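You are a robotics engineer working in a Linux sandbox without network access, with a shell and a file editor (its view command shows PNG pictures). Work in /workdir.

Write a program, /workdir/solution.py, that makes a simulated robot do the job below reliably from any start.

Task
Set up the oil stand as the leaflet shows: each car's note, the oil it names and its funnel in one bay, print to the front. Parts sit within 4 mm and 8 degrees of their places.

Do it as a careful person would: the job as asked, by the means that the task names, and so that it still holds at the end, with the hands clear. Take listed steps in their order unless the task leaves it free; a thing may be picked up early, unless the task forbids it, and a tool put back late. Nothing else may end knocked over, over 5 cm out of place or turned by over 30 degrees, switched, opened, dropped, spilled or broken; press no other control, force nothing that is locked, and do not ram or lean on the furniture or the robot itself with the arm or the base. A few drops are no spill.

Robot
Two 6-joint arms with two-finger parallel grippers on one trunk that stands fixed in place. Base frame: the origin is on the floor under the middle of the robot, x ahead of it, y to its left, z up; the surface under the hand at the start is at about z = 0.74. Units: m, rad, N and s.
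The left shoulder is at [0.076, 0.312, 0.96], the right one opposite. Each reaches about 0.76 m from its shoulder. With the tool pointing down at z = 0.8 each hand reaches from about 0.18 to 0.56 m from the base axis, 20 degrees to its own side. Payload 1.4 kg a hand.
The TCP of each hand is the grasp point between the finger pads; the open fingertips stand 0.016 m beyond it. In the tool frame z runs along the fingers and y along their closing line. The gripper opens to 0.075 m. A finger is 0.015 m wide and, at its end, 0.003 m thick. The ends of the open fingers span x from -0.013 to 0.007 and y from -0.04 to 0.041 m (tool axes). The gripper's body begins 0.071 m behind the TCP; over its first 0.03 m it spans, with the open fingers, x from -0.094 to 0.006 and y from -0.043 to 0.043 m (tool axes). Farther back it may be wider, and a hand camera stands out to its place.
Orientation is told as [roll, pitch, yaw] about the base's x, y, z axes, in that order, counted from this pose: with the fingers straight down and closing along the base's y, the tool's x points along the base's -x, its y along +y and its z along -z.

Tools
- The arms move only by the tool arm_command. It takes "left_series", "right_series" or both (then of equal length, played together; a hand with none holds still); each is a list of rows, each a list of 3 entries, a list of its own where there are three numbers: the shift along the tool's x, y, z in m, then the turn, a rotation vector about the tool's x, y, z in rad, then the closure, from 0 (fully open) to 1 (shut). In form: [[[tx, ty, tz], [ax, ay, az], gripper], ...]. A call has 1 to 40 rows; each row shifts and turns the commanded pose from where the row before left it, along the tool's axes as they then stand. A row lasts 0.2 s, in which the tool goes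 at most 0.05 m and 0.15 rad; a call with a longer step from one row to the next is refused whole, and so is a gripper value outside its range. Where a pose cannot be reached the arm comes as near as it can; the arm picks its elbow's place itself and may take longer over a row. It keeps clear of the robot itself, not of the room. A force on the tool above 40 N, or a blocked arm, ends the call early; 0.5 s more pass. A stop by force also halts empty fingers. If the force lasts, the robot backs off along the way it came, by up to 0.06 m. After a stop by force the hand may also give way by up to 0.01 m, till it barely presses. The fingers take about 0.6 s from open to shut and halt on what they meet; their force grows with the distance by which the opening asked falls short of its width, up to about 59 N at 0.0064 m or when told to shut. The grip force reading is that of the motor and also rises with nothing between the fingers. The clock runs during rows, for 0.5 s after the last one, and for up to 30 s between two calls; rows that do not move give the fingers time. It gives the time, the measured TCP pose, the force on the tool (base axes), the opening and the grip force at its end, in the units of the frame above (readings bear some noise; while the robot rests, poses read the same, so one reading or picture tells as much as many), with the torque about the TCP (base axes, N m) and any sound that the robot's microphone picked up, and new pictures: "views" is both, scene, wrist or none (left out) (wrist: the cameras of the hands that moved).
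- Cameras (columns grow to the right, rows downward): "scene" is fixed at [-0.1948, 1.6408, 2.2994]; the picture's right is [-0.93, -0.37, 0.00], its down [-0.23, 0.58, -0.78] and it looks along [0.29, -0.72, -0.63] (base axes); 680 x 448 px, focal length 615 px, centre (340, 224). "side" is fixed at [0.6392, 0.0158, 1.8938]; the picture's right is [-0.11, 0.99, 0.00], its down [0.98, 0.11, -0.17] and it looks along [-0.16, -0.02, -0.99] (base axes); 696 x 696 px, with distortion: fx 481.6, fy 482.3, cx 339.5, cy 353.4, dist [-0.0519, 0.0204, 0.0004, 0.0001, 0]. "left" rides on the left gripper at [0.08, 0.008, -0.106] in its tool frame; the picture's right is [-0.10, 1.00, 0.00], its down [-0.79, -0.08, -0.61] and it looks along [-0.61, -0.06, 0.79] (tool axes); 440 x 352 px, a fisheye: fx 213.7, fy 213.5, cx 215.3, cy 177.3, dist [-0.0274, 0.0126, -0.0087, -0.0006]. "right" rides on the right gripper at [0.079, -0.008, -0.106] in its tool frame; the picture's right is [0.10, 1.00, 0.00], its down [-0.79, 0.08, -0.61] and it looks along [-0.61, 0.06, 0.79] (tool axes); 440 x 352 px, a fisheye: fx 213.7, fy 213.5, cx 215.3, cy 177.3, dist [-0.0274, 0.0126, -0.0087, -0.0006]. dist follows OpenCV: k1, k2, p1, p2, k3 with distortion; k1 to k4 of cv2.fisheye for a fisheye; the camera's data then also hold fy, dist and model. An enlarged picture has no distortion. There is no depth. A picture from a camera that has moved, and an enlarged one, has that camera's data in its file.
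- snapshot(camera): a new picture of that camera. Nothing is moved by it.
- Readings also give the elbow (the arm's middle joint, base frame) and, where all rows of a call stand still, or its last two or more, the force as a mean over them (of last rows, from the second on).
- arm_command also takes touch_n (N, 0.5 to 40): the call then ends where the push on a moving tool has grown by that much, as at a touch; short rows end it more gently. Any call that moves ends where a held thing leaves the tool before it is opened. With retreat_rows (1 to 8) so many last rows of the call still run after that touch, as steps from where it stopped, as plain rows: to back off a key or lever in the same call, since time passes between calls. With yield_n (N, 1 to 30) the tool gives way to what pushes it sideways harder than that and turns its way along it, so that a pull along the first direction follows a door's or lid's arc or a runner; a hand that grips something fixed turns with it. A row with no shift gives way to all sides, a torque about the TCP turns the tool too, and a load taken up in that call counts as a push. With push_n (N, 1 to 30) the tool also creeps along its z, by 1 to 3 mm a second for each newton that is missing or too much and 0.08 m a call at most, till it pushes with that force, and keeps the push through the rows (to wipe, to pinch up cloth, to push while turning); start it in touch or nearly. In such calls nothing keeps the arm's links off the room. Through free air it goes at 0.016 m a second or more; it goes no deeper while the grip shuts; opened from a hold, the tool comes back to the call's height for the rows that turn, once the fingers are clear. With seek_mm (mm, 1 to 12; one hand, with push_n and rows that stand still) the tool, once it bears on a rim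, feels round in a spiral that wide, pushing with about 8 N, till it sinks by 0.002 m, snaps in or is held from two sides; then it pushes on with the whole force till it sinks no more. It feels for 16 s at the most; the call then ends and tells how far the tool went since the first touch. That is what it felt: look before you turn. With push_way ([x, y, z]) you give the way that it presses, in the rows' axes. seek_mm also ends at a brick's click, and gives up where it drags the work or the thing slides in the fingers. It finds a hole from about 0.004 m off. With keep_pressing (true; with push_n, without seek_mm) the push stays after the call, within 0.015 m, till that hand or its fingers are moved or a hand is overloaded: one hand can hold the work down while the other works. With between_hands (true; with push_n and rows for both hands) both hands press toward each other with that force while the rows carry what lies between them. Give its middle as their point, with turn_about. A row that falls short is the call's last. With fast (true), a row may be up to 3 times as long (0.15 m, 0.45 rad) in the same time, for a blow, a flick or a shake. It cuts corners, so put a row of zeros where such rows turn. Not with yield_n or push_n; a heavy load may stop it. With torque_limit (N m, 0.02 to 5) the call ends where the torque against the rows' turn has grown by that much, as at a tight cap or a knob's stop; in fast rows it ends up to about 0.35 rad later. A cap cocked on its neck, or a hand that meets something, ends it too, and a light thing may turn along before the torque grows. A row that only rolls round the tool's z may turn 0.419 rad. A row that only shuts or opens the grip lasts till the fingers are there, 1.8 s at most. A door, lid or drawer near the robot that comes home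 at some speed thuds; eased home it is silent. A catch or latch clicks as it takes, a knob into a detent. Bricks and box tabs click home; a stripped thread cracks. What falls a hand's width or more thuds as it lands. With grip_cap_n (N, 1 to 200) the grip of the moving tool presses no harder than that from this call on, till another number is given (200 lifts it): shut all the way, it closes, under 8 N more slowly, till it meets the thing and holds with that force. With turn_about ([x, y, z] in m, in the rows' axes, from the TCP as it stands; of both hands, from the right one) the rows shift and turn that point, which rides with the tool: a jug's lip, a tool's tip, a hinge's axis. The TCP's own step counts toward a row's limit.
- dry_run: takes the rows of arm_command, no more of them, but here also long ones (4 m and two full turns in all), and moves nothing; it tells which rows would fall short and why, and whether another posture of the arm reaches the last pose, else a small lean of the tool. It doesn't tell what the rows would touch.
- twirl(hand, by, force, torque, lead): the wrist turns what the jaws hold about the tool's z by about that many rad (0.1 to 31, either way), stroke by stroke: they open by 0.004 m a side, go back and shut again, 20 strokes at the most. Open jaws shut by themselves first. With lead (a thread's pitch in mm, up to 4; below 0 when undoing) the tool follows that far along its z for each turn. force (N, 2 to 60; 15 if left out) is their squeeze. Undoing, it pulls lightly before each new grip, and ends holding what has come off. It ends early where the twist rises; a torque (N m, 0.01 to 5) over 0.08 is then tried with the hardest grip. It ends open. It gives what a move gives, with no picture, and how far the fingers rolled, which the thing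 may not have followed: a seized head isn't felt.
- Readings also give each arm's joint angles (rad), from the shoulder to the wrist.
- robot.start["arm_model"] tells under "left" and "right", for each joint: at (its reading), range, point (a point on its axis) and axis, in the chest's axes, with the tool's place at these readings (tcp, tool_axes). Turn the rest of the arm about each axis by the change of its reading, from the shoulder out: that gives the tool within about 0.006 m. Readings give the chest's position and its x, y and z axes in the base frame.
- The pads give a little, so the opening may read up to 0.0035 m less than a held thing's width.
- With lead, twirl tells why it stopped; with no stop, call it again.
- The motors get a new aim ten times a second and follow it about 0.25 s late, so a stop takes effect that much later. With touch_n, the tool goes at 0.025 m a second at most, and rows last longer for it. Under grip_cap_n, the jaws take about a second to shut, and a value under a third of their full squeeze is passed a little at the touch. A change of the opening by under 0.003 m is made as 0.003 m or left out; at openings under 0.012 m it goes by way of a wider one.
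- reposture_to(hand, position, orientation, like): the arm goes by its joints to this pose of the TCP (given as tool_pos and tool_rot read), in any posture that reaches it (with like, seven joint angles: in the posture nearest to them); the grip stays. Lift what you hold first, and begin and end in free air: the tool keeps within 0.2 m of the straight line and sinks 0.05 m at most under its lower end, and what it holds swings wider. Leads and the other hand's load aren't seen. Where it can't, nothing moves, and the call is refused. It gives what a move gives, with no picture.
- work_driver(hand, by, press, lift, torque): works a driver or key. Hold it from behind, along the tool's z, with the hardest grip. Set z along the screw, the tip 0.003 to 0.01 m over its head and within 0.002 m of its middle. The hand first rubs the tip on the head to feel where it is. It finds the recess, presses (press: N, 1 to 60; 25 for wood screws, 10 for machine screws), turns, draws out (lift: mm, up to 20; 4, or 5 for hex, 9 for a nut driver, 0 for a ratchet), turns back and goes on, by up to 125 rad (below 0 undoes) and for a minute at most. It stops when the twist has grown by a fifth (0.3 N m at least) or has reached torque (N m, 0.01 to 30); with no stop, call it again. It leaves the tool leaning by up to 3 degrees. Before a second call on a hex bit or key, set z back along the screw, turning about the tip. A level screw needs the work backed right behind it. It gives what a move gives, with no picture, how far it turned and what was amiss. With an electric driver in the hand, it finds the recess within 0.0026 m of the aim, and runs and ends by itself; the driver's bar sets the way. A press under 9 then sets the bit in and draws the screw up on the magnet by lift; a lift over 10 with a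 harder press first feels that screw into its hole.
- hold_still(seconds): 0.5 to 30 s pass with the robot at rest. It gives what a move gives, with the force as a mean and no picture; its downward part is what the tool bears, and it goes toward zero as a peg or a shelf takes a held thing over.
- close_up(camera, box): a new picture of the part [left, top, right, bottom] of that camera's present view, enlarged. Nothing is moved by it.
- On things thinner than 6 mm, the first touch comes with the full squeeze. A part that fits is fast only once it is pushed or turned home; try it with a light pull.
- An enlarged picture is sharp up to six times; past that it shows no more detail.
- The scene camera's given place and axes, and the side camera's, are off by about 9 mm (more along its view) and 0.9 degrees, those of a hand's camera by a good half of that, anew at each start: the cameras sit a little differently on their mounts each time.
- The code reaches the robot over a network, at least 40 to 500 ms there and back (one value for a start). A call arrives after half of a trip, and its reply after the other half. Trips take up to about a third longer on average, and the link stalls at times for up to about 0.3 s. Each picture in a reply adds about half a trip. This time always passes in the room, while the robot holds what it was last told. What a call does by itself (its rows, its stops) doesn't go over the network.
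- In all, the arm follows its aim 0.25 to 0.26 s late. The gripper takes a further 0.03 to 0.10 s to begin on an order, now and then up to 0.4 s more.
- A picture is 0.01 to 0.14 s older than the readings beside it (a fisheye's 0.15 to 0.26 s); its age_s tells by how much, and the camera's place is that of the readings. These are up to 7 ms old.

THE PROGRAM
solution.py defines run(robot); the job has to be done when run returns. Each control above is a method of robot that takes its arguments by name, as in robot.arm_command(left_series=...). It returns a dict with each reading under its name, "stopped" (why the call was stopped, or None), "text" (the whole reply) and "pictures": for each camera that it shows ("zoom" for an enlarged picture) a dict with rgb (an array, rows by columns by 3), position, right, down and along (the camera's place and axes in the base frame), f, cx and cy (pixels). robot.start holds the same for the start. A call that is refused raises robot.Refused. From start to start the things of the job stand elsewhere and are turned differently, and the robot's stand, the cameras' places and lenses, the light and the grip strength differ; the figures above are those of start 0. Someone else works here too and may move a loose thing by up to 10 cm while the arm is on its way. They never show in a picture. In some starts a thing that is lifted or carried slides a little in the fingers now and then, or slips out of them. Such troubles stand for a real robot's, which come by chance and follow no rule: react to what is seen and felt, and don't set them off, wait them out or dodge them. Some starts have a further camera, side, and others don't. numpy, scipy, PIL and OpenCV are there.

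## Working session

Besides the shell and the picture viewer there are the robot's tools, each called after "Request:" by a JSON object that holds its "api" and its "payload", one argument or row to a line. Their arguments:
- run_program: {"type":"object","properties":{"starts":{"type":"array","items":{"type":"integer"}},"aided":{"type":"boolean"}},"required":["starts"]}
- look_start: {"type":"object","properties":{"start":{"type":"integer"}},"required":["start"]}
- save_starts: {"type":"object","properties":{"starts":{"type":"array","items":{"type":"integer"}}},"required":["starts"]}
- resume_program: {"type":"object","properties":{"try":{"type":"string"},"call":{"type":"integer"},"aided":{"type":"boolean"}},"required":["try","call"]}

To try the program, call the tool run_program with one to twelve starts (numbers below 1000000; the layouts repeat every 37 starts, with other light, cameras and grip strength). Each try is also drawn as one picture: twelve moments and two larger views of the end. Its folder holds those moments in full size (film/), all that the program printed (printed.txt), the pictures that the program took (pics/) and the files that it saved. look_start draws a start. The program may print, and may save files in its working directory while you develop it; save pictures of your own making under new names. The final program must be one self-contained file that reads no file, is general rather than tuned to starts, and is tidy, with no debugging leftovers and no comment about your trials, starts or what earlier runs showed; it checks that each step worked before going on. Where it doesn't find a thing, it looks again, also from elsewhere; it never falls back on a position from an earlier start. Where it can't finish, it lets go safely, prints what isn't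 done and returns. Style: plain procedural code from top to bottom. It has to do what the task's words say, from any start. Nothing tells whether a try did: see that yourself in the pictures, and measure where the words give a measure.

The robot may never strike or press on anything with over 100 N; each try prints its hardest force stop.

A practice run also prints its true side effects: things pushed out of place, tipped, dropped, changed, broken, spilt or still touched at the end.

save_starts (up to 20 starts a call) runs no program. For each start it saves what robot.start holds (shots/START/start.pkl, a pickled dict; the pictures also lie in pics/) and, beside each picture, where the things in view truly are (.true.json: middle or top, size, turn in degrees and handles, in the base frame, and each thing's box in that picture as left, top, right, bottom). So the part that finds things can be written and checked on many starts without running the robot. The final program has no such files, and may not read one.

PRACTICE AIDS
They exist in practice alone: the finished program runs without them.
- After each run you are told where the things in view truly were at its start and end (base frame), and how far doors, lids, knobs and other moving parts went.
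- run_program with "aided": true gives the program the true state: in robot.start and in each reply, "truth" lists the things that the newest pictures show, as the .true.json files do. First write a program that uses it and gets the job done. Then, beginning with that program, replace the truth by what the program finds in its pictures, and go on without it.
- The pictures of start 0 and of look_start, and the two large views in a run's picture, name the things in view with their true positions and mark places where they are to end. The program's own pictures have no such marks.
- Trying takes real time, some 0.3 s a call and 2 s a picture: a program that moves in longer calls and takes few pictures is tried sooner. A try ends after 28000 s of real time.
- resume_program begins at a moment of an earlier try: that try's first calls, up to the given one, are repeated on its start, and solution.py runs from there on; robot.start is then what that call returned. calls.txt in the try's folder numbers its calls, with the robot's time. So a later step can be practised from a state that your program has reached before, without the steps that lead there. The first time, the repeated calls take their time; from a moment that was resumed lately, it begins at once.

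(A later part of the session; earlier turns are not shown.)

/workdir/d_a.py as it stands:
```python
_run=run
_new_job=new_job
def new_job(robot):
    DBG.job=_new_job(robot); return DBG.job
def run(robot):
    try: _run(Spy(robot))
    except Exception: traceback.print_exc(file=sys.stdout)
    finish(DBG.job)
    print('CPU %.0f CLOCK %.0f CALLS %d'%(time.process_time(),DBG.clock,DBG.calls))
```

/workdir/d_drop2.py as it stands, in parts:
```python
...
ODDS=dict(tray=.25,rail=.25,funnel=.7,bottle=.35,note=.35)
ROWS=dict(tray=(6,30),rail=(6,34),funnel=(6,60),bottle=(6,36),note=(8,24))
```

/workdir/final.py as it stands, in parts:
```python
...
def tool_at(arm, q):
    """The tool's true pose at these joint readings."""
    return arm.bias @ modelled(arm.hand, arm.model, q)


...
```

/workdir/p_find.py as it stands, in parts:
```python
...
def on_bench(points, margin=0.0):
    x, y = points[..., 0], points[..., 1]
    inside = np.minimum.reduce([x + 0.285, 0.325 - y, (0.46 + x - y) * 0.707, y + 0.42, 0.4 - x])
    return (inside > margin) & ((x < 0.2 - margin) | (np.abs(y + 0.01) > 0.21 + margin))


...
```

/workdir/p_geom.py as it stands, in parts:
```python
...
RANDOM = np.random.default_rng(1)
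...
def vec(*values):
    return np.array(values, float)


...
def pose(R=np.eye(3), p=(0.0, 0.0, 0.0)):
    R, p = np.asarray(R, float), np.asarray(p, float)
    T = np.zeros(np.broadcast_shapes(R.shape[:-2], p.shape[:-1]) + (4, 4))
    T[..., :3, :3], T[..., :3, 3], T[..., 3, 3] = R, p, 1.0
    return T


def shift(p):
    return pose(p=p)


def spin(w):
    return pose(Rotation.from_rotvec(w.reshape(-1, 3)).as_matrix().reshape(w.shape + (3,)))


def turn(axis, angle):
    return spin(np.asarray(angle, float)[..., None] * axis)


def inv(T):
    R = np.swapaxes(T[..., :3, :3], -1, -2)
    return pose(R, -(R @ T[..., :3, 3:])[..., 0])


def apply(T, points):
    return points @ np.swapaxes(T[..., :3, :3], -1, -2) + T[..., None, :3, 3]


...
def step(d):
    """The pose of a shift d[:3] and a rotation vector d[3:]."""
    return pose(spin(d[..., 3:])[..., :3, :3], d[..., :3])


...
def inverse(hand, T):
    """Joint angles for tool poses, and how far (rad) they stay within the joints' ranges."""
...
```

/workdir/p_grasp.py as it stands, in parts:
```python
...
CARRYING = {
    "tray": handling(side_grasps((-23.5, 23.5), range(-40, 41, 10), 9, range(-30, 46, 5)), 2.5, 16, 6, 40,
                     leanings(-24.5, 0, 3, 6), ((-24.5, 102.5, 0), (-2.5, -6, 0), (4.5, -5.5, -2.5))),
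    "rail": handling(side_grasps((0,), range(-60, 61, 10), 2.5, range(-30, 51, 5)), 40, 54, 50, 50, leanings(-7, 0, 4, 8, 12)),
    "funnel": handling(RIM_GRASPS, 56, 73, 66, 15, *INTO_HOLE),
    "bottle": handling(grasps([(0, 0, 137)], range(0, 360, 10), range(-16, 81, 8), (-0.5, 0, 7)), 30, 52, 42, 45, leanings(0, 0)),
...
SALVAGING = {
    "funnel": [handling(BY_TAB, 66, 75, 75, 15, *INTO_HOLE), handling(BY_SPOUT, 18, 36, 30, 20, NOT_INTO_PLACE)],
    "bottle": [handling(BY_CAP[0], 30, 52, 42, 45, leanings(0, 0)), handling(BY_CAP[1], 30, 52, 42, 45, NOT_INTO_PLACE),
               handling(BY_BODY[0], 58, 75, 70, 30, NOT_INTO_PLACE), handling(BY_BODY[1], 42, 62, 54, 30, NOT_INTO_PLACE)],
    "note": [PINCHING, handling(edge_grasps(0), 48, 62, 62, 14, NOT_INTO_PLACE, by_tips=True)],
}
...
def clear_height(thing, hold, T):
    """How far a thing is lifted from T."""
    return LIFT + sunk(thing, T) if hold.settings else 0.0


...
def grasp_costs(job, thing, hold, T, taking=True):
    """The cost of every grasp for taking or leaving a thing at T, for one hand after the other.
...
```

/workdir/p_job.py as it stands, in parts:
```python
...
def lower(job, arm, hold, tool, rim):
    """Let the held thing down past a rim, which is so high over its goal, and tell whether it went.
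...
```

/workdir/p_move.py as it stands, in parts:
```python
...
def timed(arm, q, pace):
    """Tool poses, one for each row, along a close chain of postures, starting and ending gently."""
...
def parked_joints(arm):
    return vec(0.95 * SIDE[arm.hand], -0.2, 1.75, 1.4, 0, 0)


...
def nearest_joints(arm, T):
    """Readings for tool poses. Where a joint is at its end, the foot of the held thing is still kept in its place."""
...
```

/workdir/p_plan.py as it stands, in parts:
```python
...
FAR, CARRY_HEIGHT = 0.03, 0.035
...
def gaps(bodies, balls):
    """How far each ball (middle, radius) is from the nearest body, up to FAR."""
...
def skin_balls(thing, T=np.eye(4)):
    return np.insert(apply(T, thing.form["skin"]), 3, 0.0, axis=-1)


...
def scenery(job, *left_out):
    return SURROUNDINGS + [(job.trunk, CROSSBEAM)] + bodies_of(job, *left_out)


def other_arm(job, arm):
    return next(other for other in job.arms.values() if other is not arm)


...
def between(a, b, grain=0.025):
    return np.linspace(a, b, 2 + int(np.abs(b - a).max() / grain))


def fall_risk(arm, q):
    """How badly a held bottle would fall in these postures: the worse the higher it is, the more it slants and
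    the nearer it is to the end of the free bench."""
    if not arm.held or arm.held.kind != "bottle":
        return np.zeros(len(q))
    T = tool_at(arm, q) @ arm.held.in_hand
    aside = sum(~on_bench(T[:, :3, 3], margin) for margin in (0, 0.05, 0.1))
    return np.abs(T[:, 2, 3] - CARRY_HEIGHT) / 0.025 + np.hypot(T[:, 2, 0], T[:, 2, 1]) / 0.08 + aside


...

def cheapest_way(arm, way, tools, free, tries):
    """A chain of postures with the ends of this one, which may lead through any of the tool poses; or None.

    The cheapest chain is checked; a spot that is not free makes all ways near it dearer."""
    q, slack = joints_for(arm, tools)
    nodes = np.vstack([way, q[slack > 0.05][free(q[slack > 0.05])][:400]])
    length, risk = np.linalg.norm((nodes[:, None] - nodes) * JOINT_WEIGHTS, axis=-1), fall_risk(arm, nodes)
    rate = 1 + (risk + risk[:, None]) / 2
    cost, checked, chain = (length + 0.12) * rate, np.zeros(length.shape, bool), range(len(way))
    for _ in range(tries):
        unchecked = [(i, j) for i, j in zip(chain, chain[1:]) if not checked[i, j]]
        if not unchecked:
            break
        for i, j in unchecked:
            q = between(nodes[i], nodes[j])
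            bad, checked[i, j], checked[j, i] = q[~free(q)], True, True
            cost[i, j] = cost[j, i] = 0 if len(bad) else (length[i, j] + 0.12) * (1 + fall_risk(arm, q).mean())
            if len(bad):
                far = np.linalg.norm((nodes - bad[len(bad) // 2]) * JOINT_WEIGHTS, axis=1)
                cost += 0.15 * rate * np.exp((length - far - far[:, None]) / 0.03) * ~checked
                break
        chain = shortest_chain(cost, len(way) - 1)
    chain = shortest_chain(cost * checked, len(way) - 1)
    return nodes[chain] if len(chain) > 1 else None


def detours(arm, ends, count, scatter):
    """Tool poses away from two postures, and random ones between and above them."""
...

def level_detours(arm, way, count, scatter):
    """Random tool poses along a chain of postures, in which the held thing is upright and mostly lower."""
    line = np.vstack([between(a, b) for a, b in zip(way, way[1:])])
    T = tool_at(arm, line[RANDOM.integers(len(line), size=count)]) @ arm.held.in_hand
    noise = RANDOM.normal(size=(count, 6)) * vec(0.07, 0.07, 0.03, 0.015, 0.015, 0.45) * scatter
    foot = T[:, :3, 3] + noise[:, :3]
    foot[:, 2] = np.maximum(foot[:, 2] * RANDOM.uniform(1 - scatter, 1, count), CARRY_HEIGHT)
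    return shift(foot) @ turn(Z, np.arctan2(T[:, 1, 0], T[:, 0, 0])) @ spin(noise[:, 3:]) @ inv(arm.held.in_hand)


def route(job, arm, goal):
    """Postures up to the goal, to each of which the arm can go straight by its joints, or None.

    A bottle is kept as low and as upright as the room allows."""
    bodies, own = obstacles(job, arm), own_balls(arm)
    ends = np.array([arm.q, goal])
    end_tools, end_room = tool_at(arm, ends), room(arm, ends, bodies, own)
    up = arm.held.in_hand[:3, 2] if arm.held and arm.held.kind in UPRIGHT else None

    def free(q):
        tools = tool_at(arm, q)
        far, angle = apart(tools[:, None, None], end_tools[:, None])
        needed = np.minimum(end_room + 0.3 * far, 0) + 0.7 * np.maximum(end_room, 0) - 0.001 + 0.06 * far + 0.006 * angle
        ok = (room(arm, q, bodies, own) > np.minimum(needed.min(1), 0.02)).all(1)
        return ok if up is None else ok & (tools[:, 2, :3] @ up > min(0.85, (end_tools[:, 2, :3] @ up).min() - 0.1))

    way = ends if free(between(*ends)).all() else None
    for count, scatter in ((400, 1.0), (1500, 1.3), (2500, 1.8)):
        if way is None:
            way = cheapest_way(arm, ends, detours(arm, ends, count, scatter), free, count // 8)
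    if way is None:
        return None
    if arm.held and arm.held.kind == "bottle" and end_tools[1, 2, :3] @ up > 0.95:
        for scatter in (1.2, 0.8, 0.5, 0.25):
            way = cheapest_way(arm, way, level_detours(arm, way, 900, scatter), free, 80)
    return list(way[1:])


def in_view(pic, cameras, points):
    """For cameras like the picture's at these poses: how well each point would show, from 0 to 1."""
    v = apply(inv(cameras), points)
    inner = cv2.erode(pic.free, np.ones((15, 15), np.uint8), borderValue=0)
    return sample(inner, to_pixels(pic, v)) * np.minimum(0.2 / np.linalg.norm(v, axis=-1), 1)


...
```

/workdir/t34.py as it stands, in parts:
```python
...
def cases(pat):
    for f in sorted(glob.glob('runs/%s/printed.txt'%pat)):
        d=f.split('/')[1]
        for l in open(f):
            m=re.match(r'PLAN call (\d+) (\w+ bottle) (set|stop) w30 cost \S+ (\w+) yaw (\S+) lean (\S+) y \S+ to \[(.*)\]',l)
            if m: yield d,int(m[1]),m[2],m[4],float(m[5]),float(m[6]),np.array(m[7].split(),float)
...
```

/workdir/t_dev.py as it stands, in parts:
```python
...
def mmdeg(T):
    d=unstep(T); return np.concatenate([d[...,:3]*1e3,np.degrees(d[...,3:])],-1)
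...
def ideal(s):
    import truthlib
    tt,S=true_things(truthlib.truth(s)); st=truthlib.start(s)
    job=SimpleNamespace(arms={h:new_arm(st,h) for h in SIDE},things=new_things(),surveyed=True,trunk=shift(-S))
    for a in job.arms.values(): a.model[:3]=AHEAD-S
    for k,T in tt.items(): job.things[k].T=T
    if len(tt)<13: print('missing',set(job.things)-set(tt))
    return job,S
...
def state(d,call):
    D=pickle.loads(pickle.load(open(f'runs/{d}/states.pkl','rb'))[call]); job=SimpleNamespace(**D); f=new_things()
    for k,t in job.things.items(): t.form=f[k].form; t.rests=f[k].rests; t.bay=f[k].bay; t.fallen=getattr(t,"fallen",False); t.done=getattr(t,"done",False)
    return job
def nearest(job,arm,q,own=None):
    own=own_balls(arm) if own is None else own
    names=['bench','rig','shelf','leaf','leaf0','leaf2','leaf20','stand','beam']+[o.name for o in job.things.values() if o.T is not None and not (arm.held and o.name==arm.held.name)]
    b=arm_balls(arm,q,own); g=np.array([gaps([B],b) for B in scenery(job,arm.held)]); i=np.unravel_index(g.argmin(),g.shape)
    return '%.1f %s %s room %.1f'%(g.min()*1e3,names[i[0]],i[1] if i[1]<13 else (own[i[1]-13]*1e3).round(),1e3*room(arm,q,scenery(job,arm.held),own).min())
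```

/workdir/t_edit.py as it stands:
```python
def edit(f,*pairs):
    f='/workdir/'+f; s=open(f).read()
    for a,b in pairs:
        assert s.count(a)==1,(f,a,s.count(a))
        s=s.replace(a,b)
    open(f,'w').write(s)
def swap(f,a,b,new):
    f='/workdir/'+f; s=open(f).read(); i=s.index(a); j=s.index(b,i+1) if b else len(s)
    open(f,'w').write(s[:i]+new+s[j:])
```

```bash
cd /workdir && cat > t35.py <<'E'
exec(open('t34.py').read().split("C=list")[0])
C=[c for c in cases('038_*') if (c[0],c[1]) in (('038_start56',588),('038_start66',294))]
for d,call,nm,hand,yaw,lean,to in C:
    job=state(d,call); t=job.things[nm]; arm=job.arms[hand]; hold=CARRYING['bottle']; job.searching=False
    G=hold.grasps; k=np.argmin(np.abs((np.degrees(np.arctan2(-G[:,0,1],G[:,1,1]))-yaw+180)%360-180)+np.abs(np.degrees(np.arcsin(-G[:,2,0]))-lean))
    target=step(np.r_[to[:3]*1e-3,np.radians(to[3:])]); o=other_arm(job,arm); o.q=parked_joints(o); arm.bias=np.eye(4)
    arm.held=t; t.in_hand=inv(G[k]); arm.width=.03; T0=t.T
    arm.q=nearest_joints(arm,shift(clear_height(t,hold,t.T)*Z)@t.T@G[k]); goal=nearest_joints(arm,shift(clear_height(t,hold,target)*Z)@target@G[k])
    print(d,nm,hand,yaw,lean,mmdeg(T0),to,{n:x.T[:2,3].round(3).tolist() for n,x in job.things.items() if x.kind=='bottle' and x.T is not None})
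    print(np.degrees(arm.q),np.degrees(goal),nearest(job,arm,arm.q),nearest(job,arm,goal))
    for rep in range(4):
        t0=time.time(); r=route(job,arm,goal); dt=time.time()-t0
        if r is None: print(d,call,nm,'NONE',dt); continue
        T=np.concatenate([timed(arm,between(a,b),.6) for a,b in zip([arm.q,*r],r)]); q=inverse(hand,T)[0]; B=tool_at(arm,q)@t.in_hand
        h=B[:,2,3]*1e3; tilt=np.degrees(np.arccos(np.clip(B[:,2,2],-1,1)))
        print(d,call,nm,'nodes',len(r),'rows',len(q),'h mean %.0f max %.0f tilt mean %.0f max %.0f risk %.0f  %.1fs'%(h.mean(),h.max(),tilt.mean(),tilt.max(),fall_risk(arm,q).sum(),dt),flush=True)
E
cat > t36.py <<'E'
s=int(sys.argv[1]); job,S=ideal(s); job.searching=False; print(S)
for n,t in job.things.items():
    if t.goal is not None and t.kind!='note' and n!='green bottle': t.T=t.goal
for a in job.arms.values(): a.q=parked_joints(a)
t=job.things['green bottle']; t.fallen=True
ways=[CARRYING['bottle'],*SALVAGING['bottle']]
rng=np.random.default_rng(0)
ys=np.arange(.3,-.46,-.06)
print('     '+' '.join('%4.0f'%(y*1e3) for y in ys))
for x in np.arange(.26,-.27,-.06):
    row=''
    for y in ys:
        n=ok=0
        for ang in np.arange(8)*np.pi/4+rng.uniform(0,.7):
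            R=turn(Z,ang)@t.rests[rng.choice([1,2,1,2,3,4])]
            T=shift((vec(x,y,0)-apply(R,vec(0,0,.073)[None])[0])*(1,1,0))@R
            if gaps(scenery(job,t)[1:],skin_balls(t,T)).min()<0 or not on_bench(vec(x,y,0),0): continue
            t.T=T; n+=1; ok+=any(np.isfinite(grasp_costs(job,t,h,T)).any() for h in ways[::-1])
        row+='  %d/%d'%(ok,n) if n else '    .'
    print('%4.0f'%(x*1e3)+row,flush=True)
E
./mk t35.py > o35.txt 2>&1 & ./mk t36.py 302 > o36.txt 2>&1; wait; cat o35.txt o36.txt; for r in 027_start10 035_start52 037_start104; do grep -A6 "STOP call.*left the tool" runs/$r/printed.txt | grep -E "bottle" | head -3 | cut -c1-200; done
```

```text
038_start56 grey bottle left -110.0 72.0 [117.19 102.21   0.01  -0.01   0.02  34.36] [-190. -105.    0.    0.    0.   60.] {'grey bottle': [0.117, 0.102], 'blue bottle': [-0.236, 0.075], 'green bottle': [-0.143, -0.014], 'red bottle': [0.21, 0.263]}
[  0.56  63.5   45.92  32.31 -69.2  -50.76] [-51.51  12.18 144.08 -49.55  -0.21   0.71] 9.7 stand [135. -25.  32.   0.] room 9.7 22.0 bench [139.   8.  21.   0.] room 22.0
038_start56 588 grey bottle nodes 6 rows 62 h mean 76 max 116 tilt mean 4 max 9 risk 177  18.6s
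038_start56 588 grey bottle NONE 11.486449956893921
038_start56 588 grey bottle nodes 7 rows 64 h mean 70 max 108 tilt mean 6 max 20 risk 206  11.9s
038_start56 588 grey bottle nodes 6 rows 61 h mean 81 max 123 tilt mean 3 max 8 risk 170  11.1s
038_start66 blue bottle left 40.0 32.0 [ 134.4    24.4     0.      0.      0.   -120.19] [-10.5   0.   10.4   0.    0.    0. ] {'grey bottle': [-0.01, 0.078], 'blue bottle': [0.134, 0.024], 'green bottle': [0.227, -0.293], 'red bottle': [0.211, 0.263]}
[-19.4   54.29  42.52  59.47 -28.86 -57.74] [-42.94  31.31  74.49  63.92  29.74  80.67] 22.0 bench [ 49.  -0. 137.   0.] room 22.0 11.2 blue funnel [  2. -13.  42.   0.] room 11.2
038_start66 294 blue bottle nodes 5 rows 67 h mean 92 max 150 tilt mean 11 max 17 risk 331  23.7s
038_start66 294 blue bottle NONE 12.399256229400635
038_start66 294 blue bottle NONE 12.364428520202637
038_start66 294 blue bottle NONE 12.666580438613892
[0.54 0.05 0.74]
      300  240  180  120   60    0  -60 -120 -180 -240 -300 -360 -420
 260    .    .    .    .    .    .    .    .    .    .  2/5  2/8    .
 200    .    .    .    .    .    .    .    .    .    .  4/7  5/8    .
 140  3/7  2/3  4/4  1/6  0/2    .  0/2  1/5  3/3  4/5  7/8  7/8    .
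  80  5/6  1/4  2/2    .    .    .    .    .  4/5  8/8  8/8  2/3    .
  20  2/2    .    .    .    .    .    .    .  3/3  8/8  3/3    .    .
 -40  3/3    .    .    .    .    .    .    .  4/4  8/8  4/4    .    .
-100  7/7    .    .  1/1    .    .    .    .  4/4  8/8  4/4    .    .
-160  8/8  8/8  8/8  8/8  8/8  8/8  8/8  8/8  8/8  8/8  4/4    .    .
-220    .  8/8  8/8  8/8  8/8  8/8  8/8  8/8  8/8  8/8  2/3    .    .
365  1060 find      green bottle  m 0.59/0.60/187 at [ 161.2 -277.7   73.1] r [ -0.    0.  -73.3] true [ 157.5 -276.    73. ] yaw -164 tilt 0
367  1068 find      green bottle  m 0.52/0.52/279 at [ 158.6 -275.4   73.1] r [ -0.   -0.  -73.4] true [ 157.5 -276.    73. ] yaw -164 tilt 0
PLAN call 367 green bottle set cost 0.9 right yaw 70 lean 48 y 6 to [-10.5 -78.   10.4   0.    0.    0. ]
341   891 find      green bottle  m 0.76/0.81/133 at [-132.2   62.    72.9] r [ -0.    0.  -93.2] true [-132.5   62.    73. ] yaw -3 tilt 0
344   905 find      green bottle  m 0.72/0.72/345 at [-132.3   61.6   73.4] r [ 0.   0.1 86.7] true [-132.5   62.    73. ] yaw -3 tilt 0
346   917 find      green bottle  m 0.68/0.69/436 at [-132.3   61.7   73.3] r [-0.1  0.3 86.6] true [-132.5   62.    73. ] yaw -3 tilt 0
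326  1219 find      grey bottle   m 0.31/0.31/119 at [-174.6   13.3   73. ] r [-0.  -0.  89.1] true [-174.5   22.    73. ] yaw 139 tilt 0
328  1226 find      grey bottle   m 0.67/0.67/340 at [-173.9   21.2   73. ] r [  -0.    -0.  -130.1] true [-174.5   22.    73. ] yaw 139 tilt 0
330  1240 find      grey bottle   m 0.66/0.66/468 at [-174.1   21.1   73.2] r [  -0.2   -0.1 -130.1] true [-174.5   22.    73. ] yaw 139 tilt 0
```

```bash
cd /workdir && cat > t4e.py <<'E'
from t_edit import *
edit('p_plan.py',('''    if not arm.held or arm.held.kind != "bottle":
        return np.zeros(len(q))
    T = tool_at(arm, q) @ arm.held.in_hand
    aside''','''    T = tool_at(arm, q) @ arm.held.in_hand
    aside'''),
('def cheapest_way(arm, way, tools, free, tries):','def cheapest_way(arm, way, tools, free, tries, caution=lambda arm, q: np.zeros(len(q))):'),
('axis=-1), fall_risk(arm, nodes)','axis=-1), caution(arm, nodes)'),
('(1 + fall_risk(arm, q).mean())','(1 + caution(arm, q).mean())'),
('scatter), free, 80)','scatter), free, 80, fall_risk)'),
('(1.2, 0.8, 0.5, 0.25)','(1.4, 1.0, 0.7, 0.45, 0.25)'))
E
python t4e.py; cat o34_?.txt | sort > o34a.txt; for i in 0 1; do ./mk t34.py $i 2 > o34_$i.txt 2>&1 & done; wait; cat o34_[01].txt | sort > o34b.txt; paste <(cut -d' ' -f1-4 o34a.txt) <(awk '{print $(NF-1)}' o34a.txt) <(cut -d' ' -f5- o34b.txt); ./mk t35.py | grep "NONE\|nodes"
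```

```text
038_start49 104 blue bottle	164	nodes 3 rows 38 h mean 103 max 167 tilt mean 8 max 18 risk 197  8.1s
038_start49 292 grey bottle	70	nodes 6 rows 52 h mean 63 max 94 tilt mean 1 max 2 risk 84  9.0s
038_start49 318 grey bottle	23	nodes 4 rows 43 h mean 37 max 51 tilt mean 1 max 2 risk 18  9.8s
038_start49 339 blue bottle	9	nodes 2 rows 15 h mean 42 max 50 tilt mean 1 max 2 risk 8  2.1s
038_start49 367 green bottle	22	nodes 4 rows 44 h mean 32 max 36 tilt mean 0 max 2 risk 22  13.9s
038_start49 393 green bottle	15	nodes 3 rows 30 h mean 43 max 53 tilt mean 1 max 2 risk 20  5.7s
038_start56 239 green bottle	32	nodes 4 rows 36 h mean 137 max 203 tilt mean 6 max 18 risk 205  10.1s
038_start56 588 grey bottle	bottle	nodes 3 rows 57 h mean 183 max 325 tilt mean 18 max 31 risk 605  15.3s
038_start56 617 grey bottle	20	nodes 4 rows 40 h mean 40 max 53 tilt mean 1 max 2 risk 19  6.3s
038_start56 640 blue bottle	39	nodes 4 rows 41 h mean 40 max 53 tilt mean 1 max 3 risk 24  6.9s
038_start56 664 green bottle	15	nodes 4 rows 25 h mean 47 max 56 tilt mean 1 max 1 risk 17  3.8s
038_start56 80 blue bottle	15	nodes 3 rows 20 h mean 31 max 35 tilt mean 0 max 1 risk 12  2.0s
038_start66 269 grey bottle	112	nodes 4 rows 72 h mean 71 max 111 tilt mean 5 max 12 risk 211  11.2s
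038_start66 294 blue bottle	bottle	nodes 4 rows 64 h mean 166 max 256 tilt mean 18 max 25 risk 628  17.3s
038_start66 319 green bottle	38	nodes 6 rows 51 h mean 33 max 36 tilt mean 1 max 2 risk 32  11.2s
038_start66 345 green bottle	17	nodes 2 rows 22 h mean 38 max 51 tilt mean 0 max 1 risk 11  2.4s
038_start70 263 grey bottle	44	nodes 4 rows 31 h mean 63 max 103 tilt mean 1 max 1 risk 43  7.1s
038_start70 290 blue bottle	229	nodes 3 rows 43 h mean 146 max 226 tilt mean 8 max 15 risk 297  17.0s
038_start70 317 blue bottle	10	nodes 3 rows 32 h mean 43 max 54 tilt mean 0 max 1 risk 17  2.6s
038_start70 337 green bottle	52	nodes 5 rows 47 h mean 38 max 53 tilt mean 1 max 3 risk 38  13.6s
040_start58 216 grey bottle	26	nodes 4 rows 68 h mean 37 max 50 tilt mean 1 max 2 risk 24  9.8s
040_start58 241 blue bottle	213	nodes 4 rows 52 h mean 98 max 119 tilt mean 13 max 25 risk 285  12.7s
040_start58 263 green bottle	28	nodes 5 rows 42 h mean 41 max 50 tilt mean 1 max 2 risk 34  9.7s
040_start60 238 grey bottle	31	nodes 4 rows 59 h mean 36 max 52 tilt mean 2 max 6 risk 33  13.9s
040_start60 262 blue bottle	161	nodes 4 rows 36 h mean 118 max 153 tilt mean 9 max 17 risk 203  13.8s
040_start60 285 green bottle	6	nodes 2 rows 18 h mean 39 max 50 tilt mean 0 max 1 risk 8  2.0s
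040_start60 86 green bottle	173	nodes 3 rows 36 h mean 143 max 252 tilt mean 14 max 23 risk 275  7.9s
040_start69 102 blue bottle	135	nodes 3 rows 35 h mean 115 max 217 tilt mean 6 max 16 risk 176  7.2s
040_start69 188 green bottle	133	nodes 3 rows 53 h mean 126 max 217 tilt mean 16 max 32 risk 421  6.9s
040_start69 311 grey bottle	10	nodes 2 rows 19 h mean 41 max 51 tilt mean 1 max 1 risk 11  2.2s
040_start69 334 blue bottle	6	nodes 3 rows 27 h mean 41 max 50 tilt mean 1 max 1 risk 13  3.3s
040_start69 356 green bottle	18	nodes 2 rows 19 h mean 48 max 68 tilt mean 1 max 3 risk 18  2.9s
040_start72 252 grey bottle	163	nodes 3 rows 43 h mean 116 max 167 tilt mean 11 max 25 risk 272  15.8s
040_start72 275 blue bottle	143	nodes 5 rows 38 h mean 77 max 116 tilt mean 8 max 16 risk 132  13.2s
040_start72 300 green bottle	23	nodes 4 rows 38 h mean 32 max 36 tilt mean 0 max 1 risk 19  10.7s
040_start72 324 green bottle	19	nodes 4 rows 55 h mean 35 max 50 tilt mean 1 max 4 risk 25  13.9s
040_start72 342 green bottle	17	nodes 3 rows 33 h mean 42 max 58 tilt mean 0 max 1 risk 18  4.7s
038_start56 588 grey bottle nodes 4 rows 56 h mean 147 max 237 tilt mean 14 max 32 risk 458  16.0s
038_start56 588 grey bottle nodes 4 rows 50 h mean 142 max 265 tilt mean 13 max 28 risk 380  15.6s
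038_start56 588 grey bottle nodes 3 rows 50 h mean 153 max 276 tilt mean 16 max 30 risk 442  17.1s
038_start56 588 grey bottle nodes 3 rows 51 h mean 148 max 217 tilt mean 13 max 24 risk 428  14.3s
038_start66 294 blue bottle nodes 5 rows 60 h mean 115 max 154 tilt mean 17 max 26 risk 440  19.9s
038_start66 294 blue bottle nodes 3 rows 57 h mean 157 max 257 tilt mean 15 max 27 risk 482  17.7s
038_start66 294 blue bottle nodes 3 rows 59 h mean 151 max 266 tilt mean 12 max 26 risk 449  15.2s
038_start66 294 blue bottle nodes 4 rows 55 h mean 176 max 288 tilt mean 14 max 23 risk 541  19.6s
```

```bash
cd /workdir && cat > t4e.py <<'E'
from t_edit import *
swap('p_plan.py','def level_detours(','def route(','''def level_detours(arm, way, count, scatter):
    """Random tool poses along a chain of postures, in which the held thing slants less or not at all and is mostly lower."""
    line = np.vstack([between(a, b) for a, b in zip(way, way[1:])])
    T = tool_at(arm, line[RANDOM.integers(len(line), size=count)]) @ arm.held.in_hand
    noise = RANDOM.normal(size=(count, 6)) * vec(0.07, 0.07, 0.03, 0.015, 0.015, 0.45) * scatter
    foot = T[:, :3, 3] + noise[:, :3]
    foot[:, 2] = np.maximum(foot[:, 2] * RANDOM.uniform(1 - scatter, 1, count), CARRY_HEIGHT)
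    righting = spin(np.cross(T[:, :3, 2], Z) * np.minimum(RANDOM.uniform(0, 2, (count, 1)), 1))
    return shift(foot) @ righting @ pose(T[:, :3, :3]) @ spin(noise[:, 3:]) @ inv(arm.held.in_hand)


''')
swap('p_plan.py','    way = ends if free(','def in_view(','''    way = ends if free(between(*ends)).all() else None
    careful = arm.held and arm.held.kind == "bottle" and end_tools[1, 2, :3] @ up > 0.95
    if careful:
        way = cheapest_way(arm, ends, detours(arm, ends, 1500, 1.3), free, 200, fall_risk)
    for count, scatter in ((400, 1.0), (1500, 1.3), (2500, 1.8)):
        if way is None:
            way = cheapest_way(arm, ends, detours(arm, ends, count, scatter), free, count // 8)
    if way is None:
        return None
    for scatter in (1.2, 0.8, 0.5, 0.25) if careful else ():
        way = cheapest_way(arm, way, level_detours(arm, way, 900, scatter), free, 100, fall_risk)
    return list(way[1:])


''')
E
python t4e.py;  for i in 0 1; do ./mk t34.py $i 2 > o34_$i.txt 2>&1 & done; wait; cat o34_[01].txt | sort > o34b.txt; paste <(cut -d' ' -f1-4 o34a.txt) <(awk '{print $(NF-1)}' o34a.txt) <(cut -d' ' -f5- o34b.txt)
```

```text
038_start49 104 blue bottle	164	nodes 4 rows 38 h mean 94 max 153 tilt mean 5 max 11 risk 144  8.3s
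038_start49 292 grey bottle	70	nodes 6 rows 44 h mean 57 max 97 tilt mean 1 max 2 risk 57  8.0s
038_start49 318 grey bottle	23	nodes 4 rows 45 h mean 36 max 50 tilt mean 1 max 2 risk 18  8.5s
038_start49 339 blue bottle	9	nodes 2 rows 17 h mean 41 max 50 tilt mean 1 max 1 risk 8  1.8s
038_start49 367 green bottle	22	nodes 5 rows 43 h mean 33 max 37 tilt mean 0 max 1 risk 20  9.7s
038_start49 393 green bottle	15	nodes 4 rows 30 h mean 41 max 51 tilt mean 1 max 2 risk 14  4.3s
038_start56 239 green bottle	32	nodes 5 rows 36 h mean 32 max 35 tilt mean 0 max 1 risk 13  9.3s
038_start56 588 grey bottle	bottle	nodes 3 rows 57 h mean 145 max 248 tilt mean 8 max 18 risk 370  15.1s
038_start56 617 grey bottle	20	nodes 4 rows 41 h mean 38 max 50 tilt mean 1 max 3 risk 20  8.1s
038_start56 640 blue bottle	39	nodes 4 rows 37 h mean 47 max 64 tilt mean 1 max 1 risk 29  3.8s
038_start56 664 green bottle	15	nodes 3 rows 27 h mean 45 max 61 tilt mean 0 max 1 risk 17  2.6s
038_start56 80 blue bottle	15	nodes 3 rows 19 h mean 32 max 35 tilt mean 0 max 1 risk 16  1.7s
038_start66 269 grey bottle	112	nodes 6 rows 75 h mean 60 max 100 tilt mean 2 max 9 risk 109  7.9s
038_start66 294 blue bottle	bottle	nodes 4 rows 66 h mean 164 max 271 tilt mean 15 max 26 risk 600  24.0s
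038_start66 319 green bottle	38	nodes 5 rows 54 h mean 32 max 35 tilt mean 1 max 2 risk 38  11.0s
038_start66 345 green bottle	17	nodes 2 rows 22 h mean 41 max 51 tilt mean 0 max 1 risk 11  2.2s
038_start70 263 grey bottle	44	nodes 5 rows 33 h mean 55 max 86 tilt mean 0 max 1 risk 45  6.4s
038_start70 290 blue bottle	229	nodes 7 rows 58 h mean 56 max 88 tilt mean 1 max 6 risk 96  18.9s
038_start70 317 blue bottle	10	nodes 3 rows 31 h mean 41 max 51 tilt mean 1 max 2 risk 15  2.7s
038_start70 337 green bottle	52	nodes 7 rows 63 h mean 37 max 60 tilt mean 1 max 4 risk 57  13.9s
040_start58 216 grey bottle	26	nodes 4 rows 68 h mean 37 max 52 tilt mean 1 max 3 risk 29  10.2s
040_start58 241 blue bottle	213	nodes 4 rows 55 h mean 79 max 100 tilt mean 2 max 6 risk 142  12.2s
040_start58 263 green bottle	28	nodes 5 rows 39 h mean 38 max 50 tilt mean 1 max 4 risk 33  8.8s
040_start60 238 grey bottle	31	nodes 4 rows 59 h mean 35 max 51 tilt mean 2 max 6 risk 36  18.6s
040_start60 262 blue bottle	161	nodes 4 rows 50 h mean 183 max 336 tilt mean 18 max 32 risk 501  15.3s
040_start60 285 green bottle	6	nodes 2 rows 18 h mean 40 max 50 tilt mean 0 max 0 risk 7  2.0s
040_start60 86 green bottle	173	nodes 5 rows 43 h mean 99 max 156 tilt mean 2 max 3 risk 143  9.3s
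040_start69 102 blue bottle	135	nodes 5 rows 44 h mean 103 max 160 tilt mean 3 max 9 risk 160  9.2s
040_start69 188 green bottle	133	nodes 4 rows 47 h mean 103 max 181 tilt mean 8 max 12 risk 238  9.7s
040_start69 311 grey bottle	10	nodes 2 rows 22 h mean 40 max 52 tilt mean 0 max 1 risk 14  2.1s
040_start69 334 blue bottle	6	nodes 2 rows 14 h mean 44 max 50 tilt mean 0 max 1 risk 6  1.8s
040_start69 356 green bottle	18	nodes 2 rows 19 h mean 48 max 68 tilt mean 1 max 3 risk 18  2.3s
040_start72 252 grey bottle	163	nodes 4 rows 46 h mean 97 max 130 tilt mean 7 max 15 risk 188  14.0s
040_start72 275 blue bottle	143	nodes 5 rows 42 h mean 68 max 98 tilt mean 5 max 10 risk 108  10.7s
040_start72 300 green bottle	23	nodes 5 rows 41 h mean 33 max 40 tilt mean 1 max 2 risk 22  9.5s
040_start72 324 green bottle	19	nodes 5 rows 46 h mean 37 max 51 tilt mean 0 max 1 risk 14  9.2s
040_start72 342 green bottle	17	nodes 4 rows 35 h mean 42 max 68 tilt mean 0 max 1 risk 15  4.7s
```

```bash
cd /workdir && grep -l "next_move" t*.py; ls shots | sort -n | tr '\n' ' '; for f in $(grep -l "next_move" t?.py t??.py | tail -3); do echo "--- $f"; cat $f; done
```

```text
t18.py
t21.py
t26.py
t3.py
t31.py
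t5.py
t_run_8605.py
0 1 2 3 4 5 6 7 8 9 10 11 12 13 14 15 16 17 18 19 20 21 22 23 24 25 26 27 28 29 30 31 32 33 34 35 36 37 38 39 40 41 42 43 44 45 46 47 48 302 --- t21.py
def desc(m):
    return 'w%.0f %s %.1f dir %s -> %s up %.1f'%(m.hold.width*1e3,m.arm.hand[0],m.cost,(m.origin@m.grasp)[:3,2].round(1),cen(m.thing,m.target).round(),m.target[2,2])
rng=np.random.default_rng(int(sys.argv[1]))
for n in range(int(sys.argv[2])):
    job=state('030_start41',309); job.searching=False; job.move=None
    t=job.things['orange note']; R=RESTS['note'][rng.integers(2)]; R=shift(-middle_of(t,R)*(1,1,0))@R
    p=vec(rng.uniform(-.2,-.0),rng.uniform(-.1,.25),0); t.T=shift(p)@turn(Z,rng.uniform(0,6.28))@R; t.fallen=True
    g=gaps(scenery(job,t)[1:],skin_balls(t,t.T)).min()
    if g<0: continue
    print('note at',cen(t,t.T),'gap %.0f'%(g*1e3),'x',t.T[:3,0].round(1),'z',t.T[:3,2].round(1))
    for _ in range(4):
        t0=time.time(); m=next_move(job,t); print('   ',desc(m),'%.0fs'%(time.time()-t0),flush=True)
        if not np.isfinite(m.cost): break
        if m.hold is PINCHING and sunk(t,m.target):
            a=m.arm
            for b in job.arms.values(): b.q=parked_joints(b)
            a.q=joints_for(a,shift(LIFT*Z)@t.T@m.grasp)[0]; a.held=t; t.in_hand=inv(m.grasp); a.width=.068
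            P,c=poses_in_air(job,a); c+=4*P[:,:3,0]@unit(2*Z+SIDE[other_arm(job,a).hand]*Y); print('    unread',t.in_hand[2,0]<0,len(P),'print',-P[c.argmin(),:3,0],cen(t,P[c.argmin()]))
            t0=time.time(); m2=plan_passing(job,a); print('    pass',desc(m2),'at',cen(t,m2.origin),'giver dir',(m2.origin@m.grasp)[:3,2].round(1),'print',-m2.origin[:3,0].round(1),'%.0fs'%(time.time()-t0),flush=True)
            if np.isfinite(m2.cost):
                g=joints_for(a,m2.origin@inv(t.in_hand))[0]; t0=time.time(); r=route(job,a,g); a.q=g; t.T=m2.origin
                b=m2.arm; b.width=m2.hold.wide; r2=route(job,b,joints_for(b,t.T@m2.grasp@shift(-STAND_OFF*Z))[0])
                print('    routes',r and len(r),r2 and len(r2),'%.0fs'%(time.time()-t0))
            a.held=None
            break
        t.T=m.target
        if is_set(t): break
--- t26.py
for d,c,nm in (('037_start104',404,'green bottle'),('037_start100',579,'blue bottle')):
    job=state(d,c); job.searching=False; t=job.things[nm]; t0=time.time()
    for _ in range(5):
        m=next_move(job,t); print(nm,'w%.0f'%(m.hold.width*1e3),m.arm.hand,m.cost,cen(m.thing,m.target),m.target[2,2],time.time()-t0,flush=True)
        if not np.isfinite(m.cost): break
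        m.thing.T=m.target
        if is_set(t): break
--- t31.py
import warnings; warnings.simplefilter('error')
job=state('038_start66',27); job.searching=False
for nm in ('drip tray','funnel rail','blue funnel','grey bottle','blue note'):
    t=job.things[nm]; t.fallen=True; t0=time.time(); f=best_fit(job,t,[],True); print(nm,f.match,time.time()-t0)
for c in (27,55,91,118,269,319,367):
    job=state('038_start66',c); job.searching=False
    part=next(t for t in job.things.values() if not t.done); t0=time.time(); m=next_move(job,part); print(c,m.thing.name,round(m.cost,1),m.arm.hand,cen(m.thing,m.target),time.time()-t0)
job=state('039_start9',616); a=job.arms['right']; t=job.things['blue note']; a.held=t
print(plan_passing(job,a).cost, resting_place(job,a,PINCHING,shift(-.03*Z)@t.T,[t.T])[:3,3], len(free_stops(job,t)))
pics=[x.pic for x in job.arms.values()]; a.held=None; print(len(likely_poses(job,t,pics)))
```

```bash
cd /workdir && cat t18.py; cat > t37.py <<'E'
for s in range(37):
    job,S=ideal(s)
    print(s,(S*1e3).round()[:2],' '.join('%s %s'%(n.split()[0] if t.kind=='bottle' else t.kind,(t.T[:2,3]*1e3).round().astype(int)) for n,t in job.things.items() if t.T is not None and t.goal is not None and t.kind in('bottle','tray','rail')))
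E
./mk t37.py
```

```text
def desc(m):
    G=m.grasp; k='twist' if m.hold is TWISTING else ''
    return '%sw%.0f %s %.1f dir %s -> %s up %.1f'%(k,m.hold.width*1e3,m.arm.hand[0],m.cost,(m.origin@G)[:3,2].round(1),cen(m.thing,m.target).round(),m.target[2,2])
def trial(call,nm,T,tag):
    job=state('030_start41',call); job.searching=False; t=job.things[nm]; t.T=T; t.fallen=True; t0=time.time(); out=[]
    g=gaps(scenery(job,t)[1:],skin_balls(t,T)).min()
    if g<0: return
    for _ in range(7):
        m=next_move(job,t); out.append(desc(m))
        if not np.isfinite(m.cost): break
        m.thing.T=m.target
        if is_set(t): break
    print('OK ' if is_set(t) else 'BAD',nm,tag,cen(t,T).round(),'gap %.0f'%(g*1e3),'axis',T[:3,2].round(1),'%.0fs\n      '%(time.time()-t0),'\n       '.join(out),flush=True)
rng=np.random.default_rng(int(sys.argv[2]))
kind=sys.argv[1]
for n in range(int(sys.argv[3])):
    rests=RESTS[kind]; k=rng.integers(kind=='bottle',len(rests)); R=rests[k]
    nm='grey bottle' if kind=='bottle' else 'blue funnel'
    th=new_things()[nm]; R=shift(-middle_of(th,R)*(1,1,0))@R
    p=vec(rng.uniform(-.22,.1),rng.uniform(-.27,.2),0)
    trial(235 if kind=='bottle' else 127,nm,shift(p)@turn(Z,rng.uniform(0,6.28))@R,'rest %d'%k)
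0 [536.   0.] tray [-192  156] rail [-209 -125] grey [136 -28] blue [ 73 225] green [ 279 -304]
1 [436.  50.] tray [-144   18] rail [-240  -29] grey [118 -12] blue [127 150] green [ 184 -297]
2 [486.   0.] tray [-136  108] rail [-223  -59] grey [ 127 -103] blue [123  10] green [ 220 -282]
3 [436. 100.] tray [-126   23] rail [-226   72] grey [110 151] blue [ 96 277] green [119 -45]
4 [486.   0.] tray [-147  -18] rail [-250   20] grey [-148  228] blue [104 258] green [120 -31]
5 [486.  50.] tray [-136   63] rail [-225  -95] grey [-141  218] blue [115 121] green [ 236 -339]
6 [536.  50.] tray [-126   63] rail [-215   17] grey [133  30] blue [123 205] green [ 205 -329]
7 [436.   0.] tray [-147   45] rail [-232   37] grey [125  58] blue [-143  215] green [158 -80]
8 [436.   0.] tray [-136   60] rail [-222  -61] grey [109 217] blue [113 -52] green [ 142 -364]
9 [536.  50.] tray [-137    0] rail [-223   57] grey [ 78 224] blue [-124  172] green [122  27]
10 [536. -50.] tray [-122   35] rail [-213  -70] grey [ 98 196] blue [135 301] green [ 225 -286]
11 [536.  50.] tray [-131  -12] rail [-230  -26] grey [ 90 163] blue [-165  192] green [ 275 -311]
12 [536.   0.] tray [-233 -190] rail [-225   68] grey [102 205] blue [122  77] green [ 249 -274]
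13 [436.  50.] tray [-128  114] rail [-206   56] grey [122  -9] blue [119 148] green [ 198 -312]
14 [486.   0.] tray [-115   32] rail [-206   33] grey [117 -29] blue [138  86] green [ 110 -375]
15 [486.  50.] tray [-136   11] rail [-243  -32] grey [114   4] blue [-135  217] green [118 -84]
16 [436. 100.] tray [-128  146] rail [-240  -87] grey [134 187] blue [119  16] green [ 264 -309]
17 [436.  50.] tray [-122   -3] rail [-196    7] grey [-115  200] blue [148 174] green [ 200 -359]
18 [536.  50.] tray [-133  114] rail [-219   31] grey [112  87] blue [141 203] green [-188 -305]
19 [536.  50.] tray [-124    4] rail [-216  -35] grey [118 102] blue [-138  163] green [117 -83]
20 [486.   0.] tray [-136   19] rail [-211  -13] grey [112 179] blue [138 -22] green [ 247 -330]
21 [436.  50.] tray [-118  -10] rail [-200  -64] grey [-150  169] blue [110 276] green [ 260 -305]
22 [436.  50.] tray [-124  -35] rail [-210  -67] grey [-132  216] blue [119 166] green [ 221 -289]
23 [536. 100.] tray [-133    5] rail [-223  -61] grey [-135  168] blue [123 260] green [142  47]
24 [436.  50.] tray [-146   26] rail [-238  -21] grey [ 72 163] blue [147  56] green [127 -57]
25 [436.  50.] tray [-126   68] rail [-208  -30] grey [109   7] blue [ 70 191] green [ 126 -378]
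26 [486.   0.] tray [-147   20] rail [-226  -57] grey [-123  244] blue [119  15] green [ 214 -348]
27 [436. 100.] tray [-144  -16] rail [-238   21] grey [115 128] blue [ 88 268] green [112  36]
28 [436.  50.] tray [-118  -18] rail [-216  -23] grey [101 169] blue [-192  163] green [ 168 -225]
29 [436.  50.] tray [-132   43] rail [-218 -152] grey [109 248] blue [133  24] green [ 228 -293]
30 [486. 100.] tray [-126  -12] rail [-221  -33] grey [123 118] blue [-187  163] green [ 232 -276]
31 [436.  50.] tray [-138  -27] rail [-204  -50] grey [ 72 224] blue [-136  189] green [112 -18]
32 [536.  50.] tray [-142  -30] rail [-224  -55] grey [-147  190] blue [135  12] green [ 176 -365]
33 [436.  50.] tray [-134  108] rail [-226  -11] grey [114 145] blue [139   6] green [ 240 -356]
34 [436.  50.] tray [-118   -1] rail [-210 -167] grey [119  12] blue [-150  179] green [ 251 -269]
35 [486.   0.] tray [-141   65] rail [-222  -17] grey [131 143] blue [ 95 253] green [ 207 -317]
36 [436.   0.] tray [-130   43] rail [-220   20] grey [-138  208] blue [ 95 207] green [-170 -205]
```

```bash
cd /workdir && cat drop; cat d_rr.py; sed -n 100,185p p_plan.py
```

```text
#!/bin/bash
# drop RUN CALL KINDS DROPS
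echo "RESUME=('$1',$2); KINDS='$3'; DROP=$4" > /workdir/d_rr.py; /workdir/mk sol d_base.py d_rr.py d_drop.py
RESUME=('036_start9',183)


def fall_risk(arm, q):
    """How badly a held bottle would fall in these postures: the worse the higher it is, the more it slants and
    the nearer it is to the end of the free bench."""
    T = tool_at(arm, q) @ arm.held.in_hand
    aside = sum(~on_bench(T[:, :3, 3], margin) for margin in (0, 0.05, 0.1))
    return np.abs(T[:, 2, 3] - CARRY_HEIGHT) / 0.025 + np.hypot(T[:, 2, 0], T[:, 2, 1]) / 0.08 + aside


def shortest_chain(cost, last):
    before, chain = dijkstra(cost, indices=last, return_predecessors=True)[1], [0]
    while chain[-1] != last and before[0] >= 0:
        chain.append(before[chain[-1]])
    return chain


def cheapest_way(arm, way, tools, free, tries, caution=lambda arm, q: np.zeros(len(q))):
    """A chain of postures with the ends of this one, which may lead through any of the tool poses; or None.

    The cheapest chain is checked; a spot that is not free makes all ways near it dearer."""
    q, slack = joints_for(arm, tools)
    nodes = np.vstack([way, q[slack > 0.05][free(q[slack > 0.05])][:400]])
    length, risk = np.linalg.norm((nodes[:, None] - nodes) * JOINT_WEIGHTS, axis=-1), caution(arm, nodes)
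    rate = 1 + (risk + risk[:, None]) / 2
    cost, checked, chain = (length + 0.12) * rate, np.zeros(length.shape, bool), range(len(way))
    for _ in range(tries):
        unchecked = [(i, j) for i, j in zip(chain, chain[1:]) if not checked[i, j]]
        if not unchecked:
            break
        for i, j in unchecked:
            q = between(nodes[i], nodes[j])
            bad, checked[i, j], checked[j, i] = q[~free(q)], True, True
            cost[i, j] = cost[j, i] = 0 if len(bad) else (length[i, j] + 0.12) * (1 + caution(arm, q).mean())
            if len(bad):
                far = np.linalg.norm((nodes - bad[len(bad) // 2]) * JOINT_WEIGHTS, axis=1)
                cost += 0.15 * rate * np.exp((length - far - far[:, None]) / 0.03) * ~checked
                break
        chain = shortest_chain(cost, len(way) - 1)
    chain = shortest_chain(cost * checked, len(way) - 1)
    return nodes[chain] if len(chain) > 1 else None


def detours(arm, ends, count, scatter):
    """Tool poses away from two postures, and random ones between and above them."""
    away = [shift(d * way) @ T for T in tool_at(arm, ends) for d in (0.02, 0.04, 0.07, 0.11)
            for way in (Z, -T[:3, 2], unit(Z - T[:3, 2]), unit(Z - 2 * X))]
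    line = tool_at(arm, ends[0] + np.clip(RANDOM.uniform(-0.3, 1.3, (count, 1)), 0, 1) * (ends[1] - ends[0]))
    noise = RANDOM.normal(size=(count, 6)) * vec(0.07, 0.07, 0.06, 0.25, 0.25, 0.35) * RANDOM.uniform(0.2, scatter, (count, 1))
    tools = pose(spin(noise[:, 3:])[:, :3, :3] @ line[:, :3, :3], line[:, :3, 3] + noise[:, :3] + (-0.02, 0, 0.08))
    return np.concatenate([away, tools])


def level_detours(arm, way, count, scatter):
    """Random tool poses along a chain of postures, in which the held thing slants less or not at all and is mostly lower."""
    line = np.vstack([between(a, b) for a, b in zip(way, way[1:])])
    T = tool_at(arm, line[RANDOM.integers(len(line), size=count)]) @ arm.held.in_hand
    noise = RANDOM.normal(size=(count, 6)) * vec(0.07, 0.07, 0.03, 0.015, 0.015, 0.45) * scatter
    foot = T[:, :3, 3] + noise[:, :3]
    foot[:, 2] = np.maximum(foot[:, 2] * RANDOM.uniform(1 - scatter, 1, count), CARRY_HEIGHT)
    righting = spin(np.cross(T[:, :3, 2], Z) * np.minimum(RANDOM.uniform(0, 2, (count, 1)), 1))
    return shift(foot) @ righting @ pose(T[:, :3, :3]) @ spin(noise[:, 3:]) @ inv(arm.held.in_hand)


def route(job, arm, goal):
    """Postures up to the goal, to each of which the arm can go straight by its joints, or None.

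    A bottle is kept as low and as upright as the room allows."""
    bodies, own = obstacles(job, arm), own_balls(arm)
    ends = np.array([arm.q, goal])
    end_tools, end_room = tool_at(arm, ends), room(arm, ends, bodies, own)
    up = arm.held.in_hand[:3, 2] if arm.held and arm.held.kind in UPRIGHT else None

    def free(q):
        tools = tool_at(arm, q)
        far, angle = apart(tools[:, None, None], end_tools[:, None])
        needed = np.minimum(end_room + 0.3 * far, 0) + 0.7 * np.maximum(end_room, 0) - 0.001 + 0.06 * far + 0.006 * angle
        ok = (room(arm, q, bodies, own) > np.minimum(needed.min(1), 0.02)).all(1)
        return ok if up is None else ok & (tools[:, 2, :3] @ up > min(0.85, (end_tools[:, 2, :3] @ up).min() - 0.1))

    way = ends if free(between(*ends)).all() else None
    careful = arm.held and arm.held.kind == "bottle" and end_tools[1, 2, :3] @ up > 0.95
    if careful:
        way = cheapest_way(arm, ends, detours(arm, ends, 1500, 1.3), free, 200, fall_risk)
    for count, scatter in ((400, 1.0), (1500, 1.3), (2500, 1.8)):
        if way is None:
```

```bash
cd /workdir && sed -e 's/^ODDS=.*/ODDS=dict(tray=0,rail=0,funnel=0,bottle=1,note=0)/' -e 's/bottle=(6,36)/bottle=(10,38)/' d_drop2.py > d_drop3.py && ./mk sol d_base.py d_a.py d_drop3.py && tail -3 solution.py
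```

```text
DROP={}
ODDS=dict(tray=0,rail=0,funnel=0,bottle=1,note=0)
ROWS=dict(tray=(6,30),rail=(6,34),funnel=(6,60),bottle=(10,38),note=(8,24))
```

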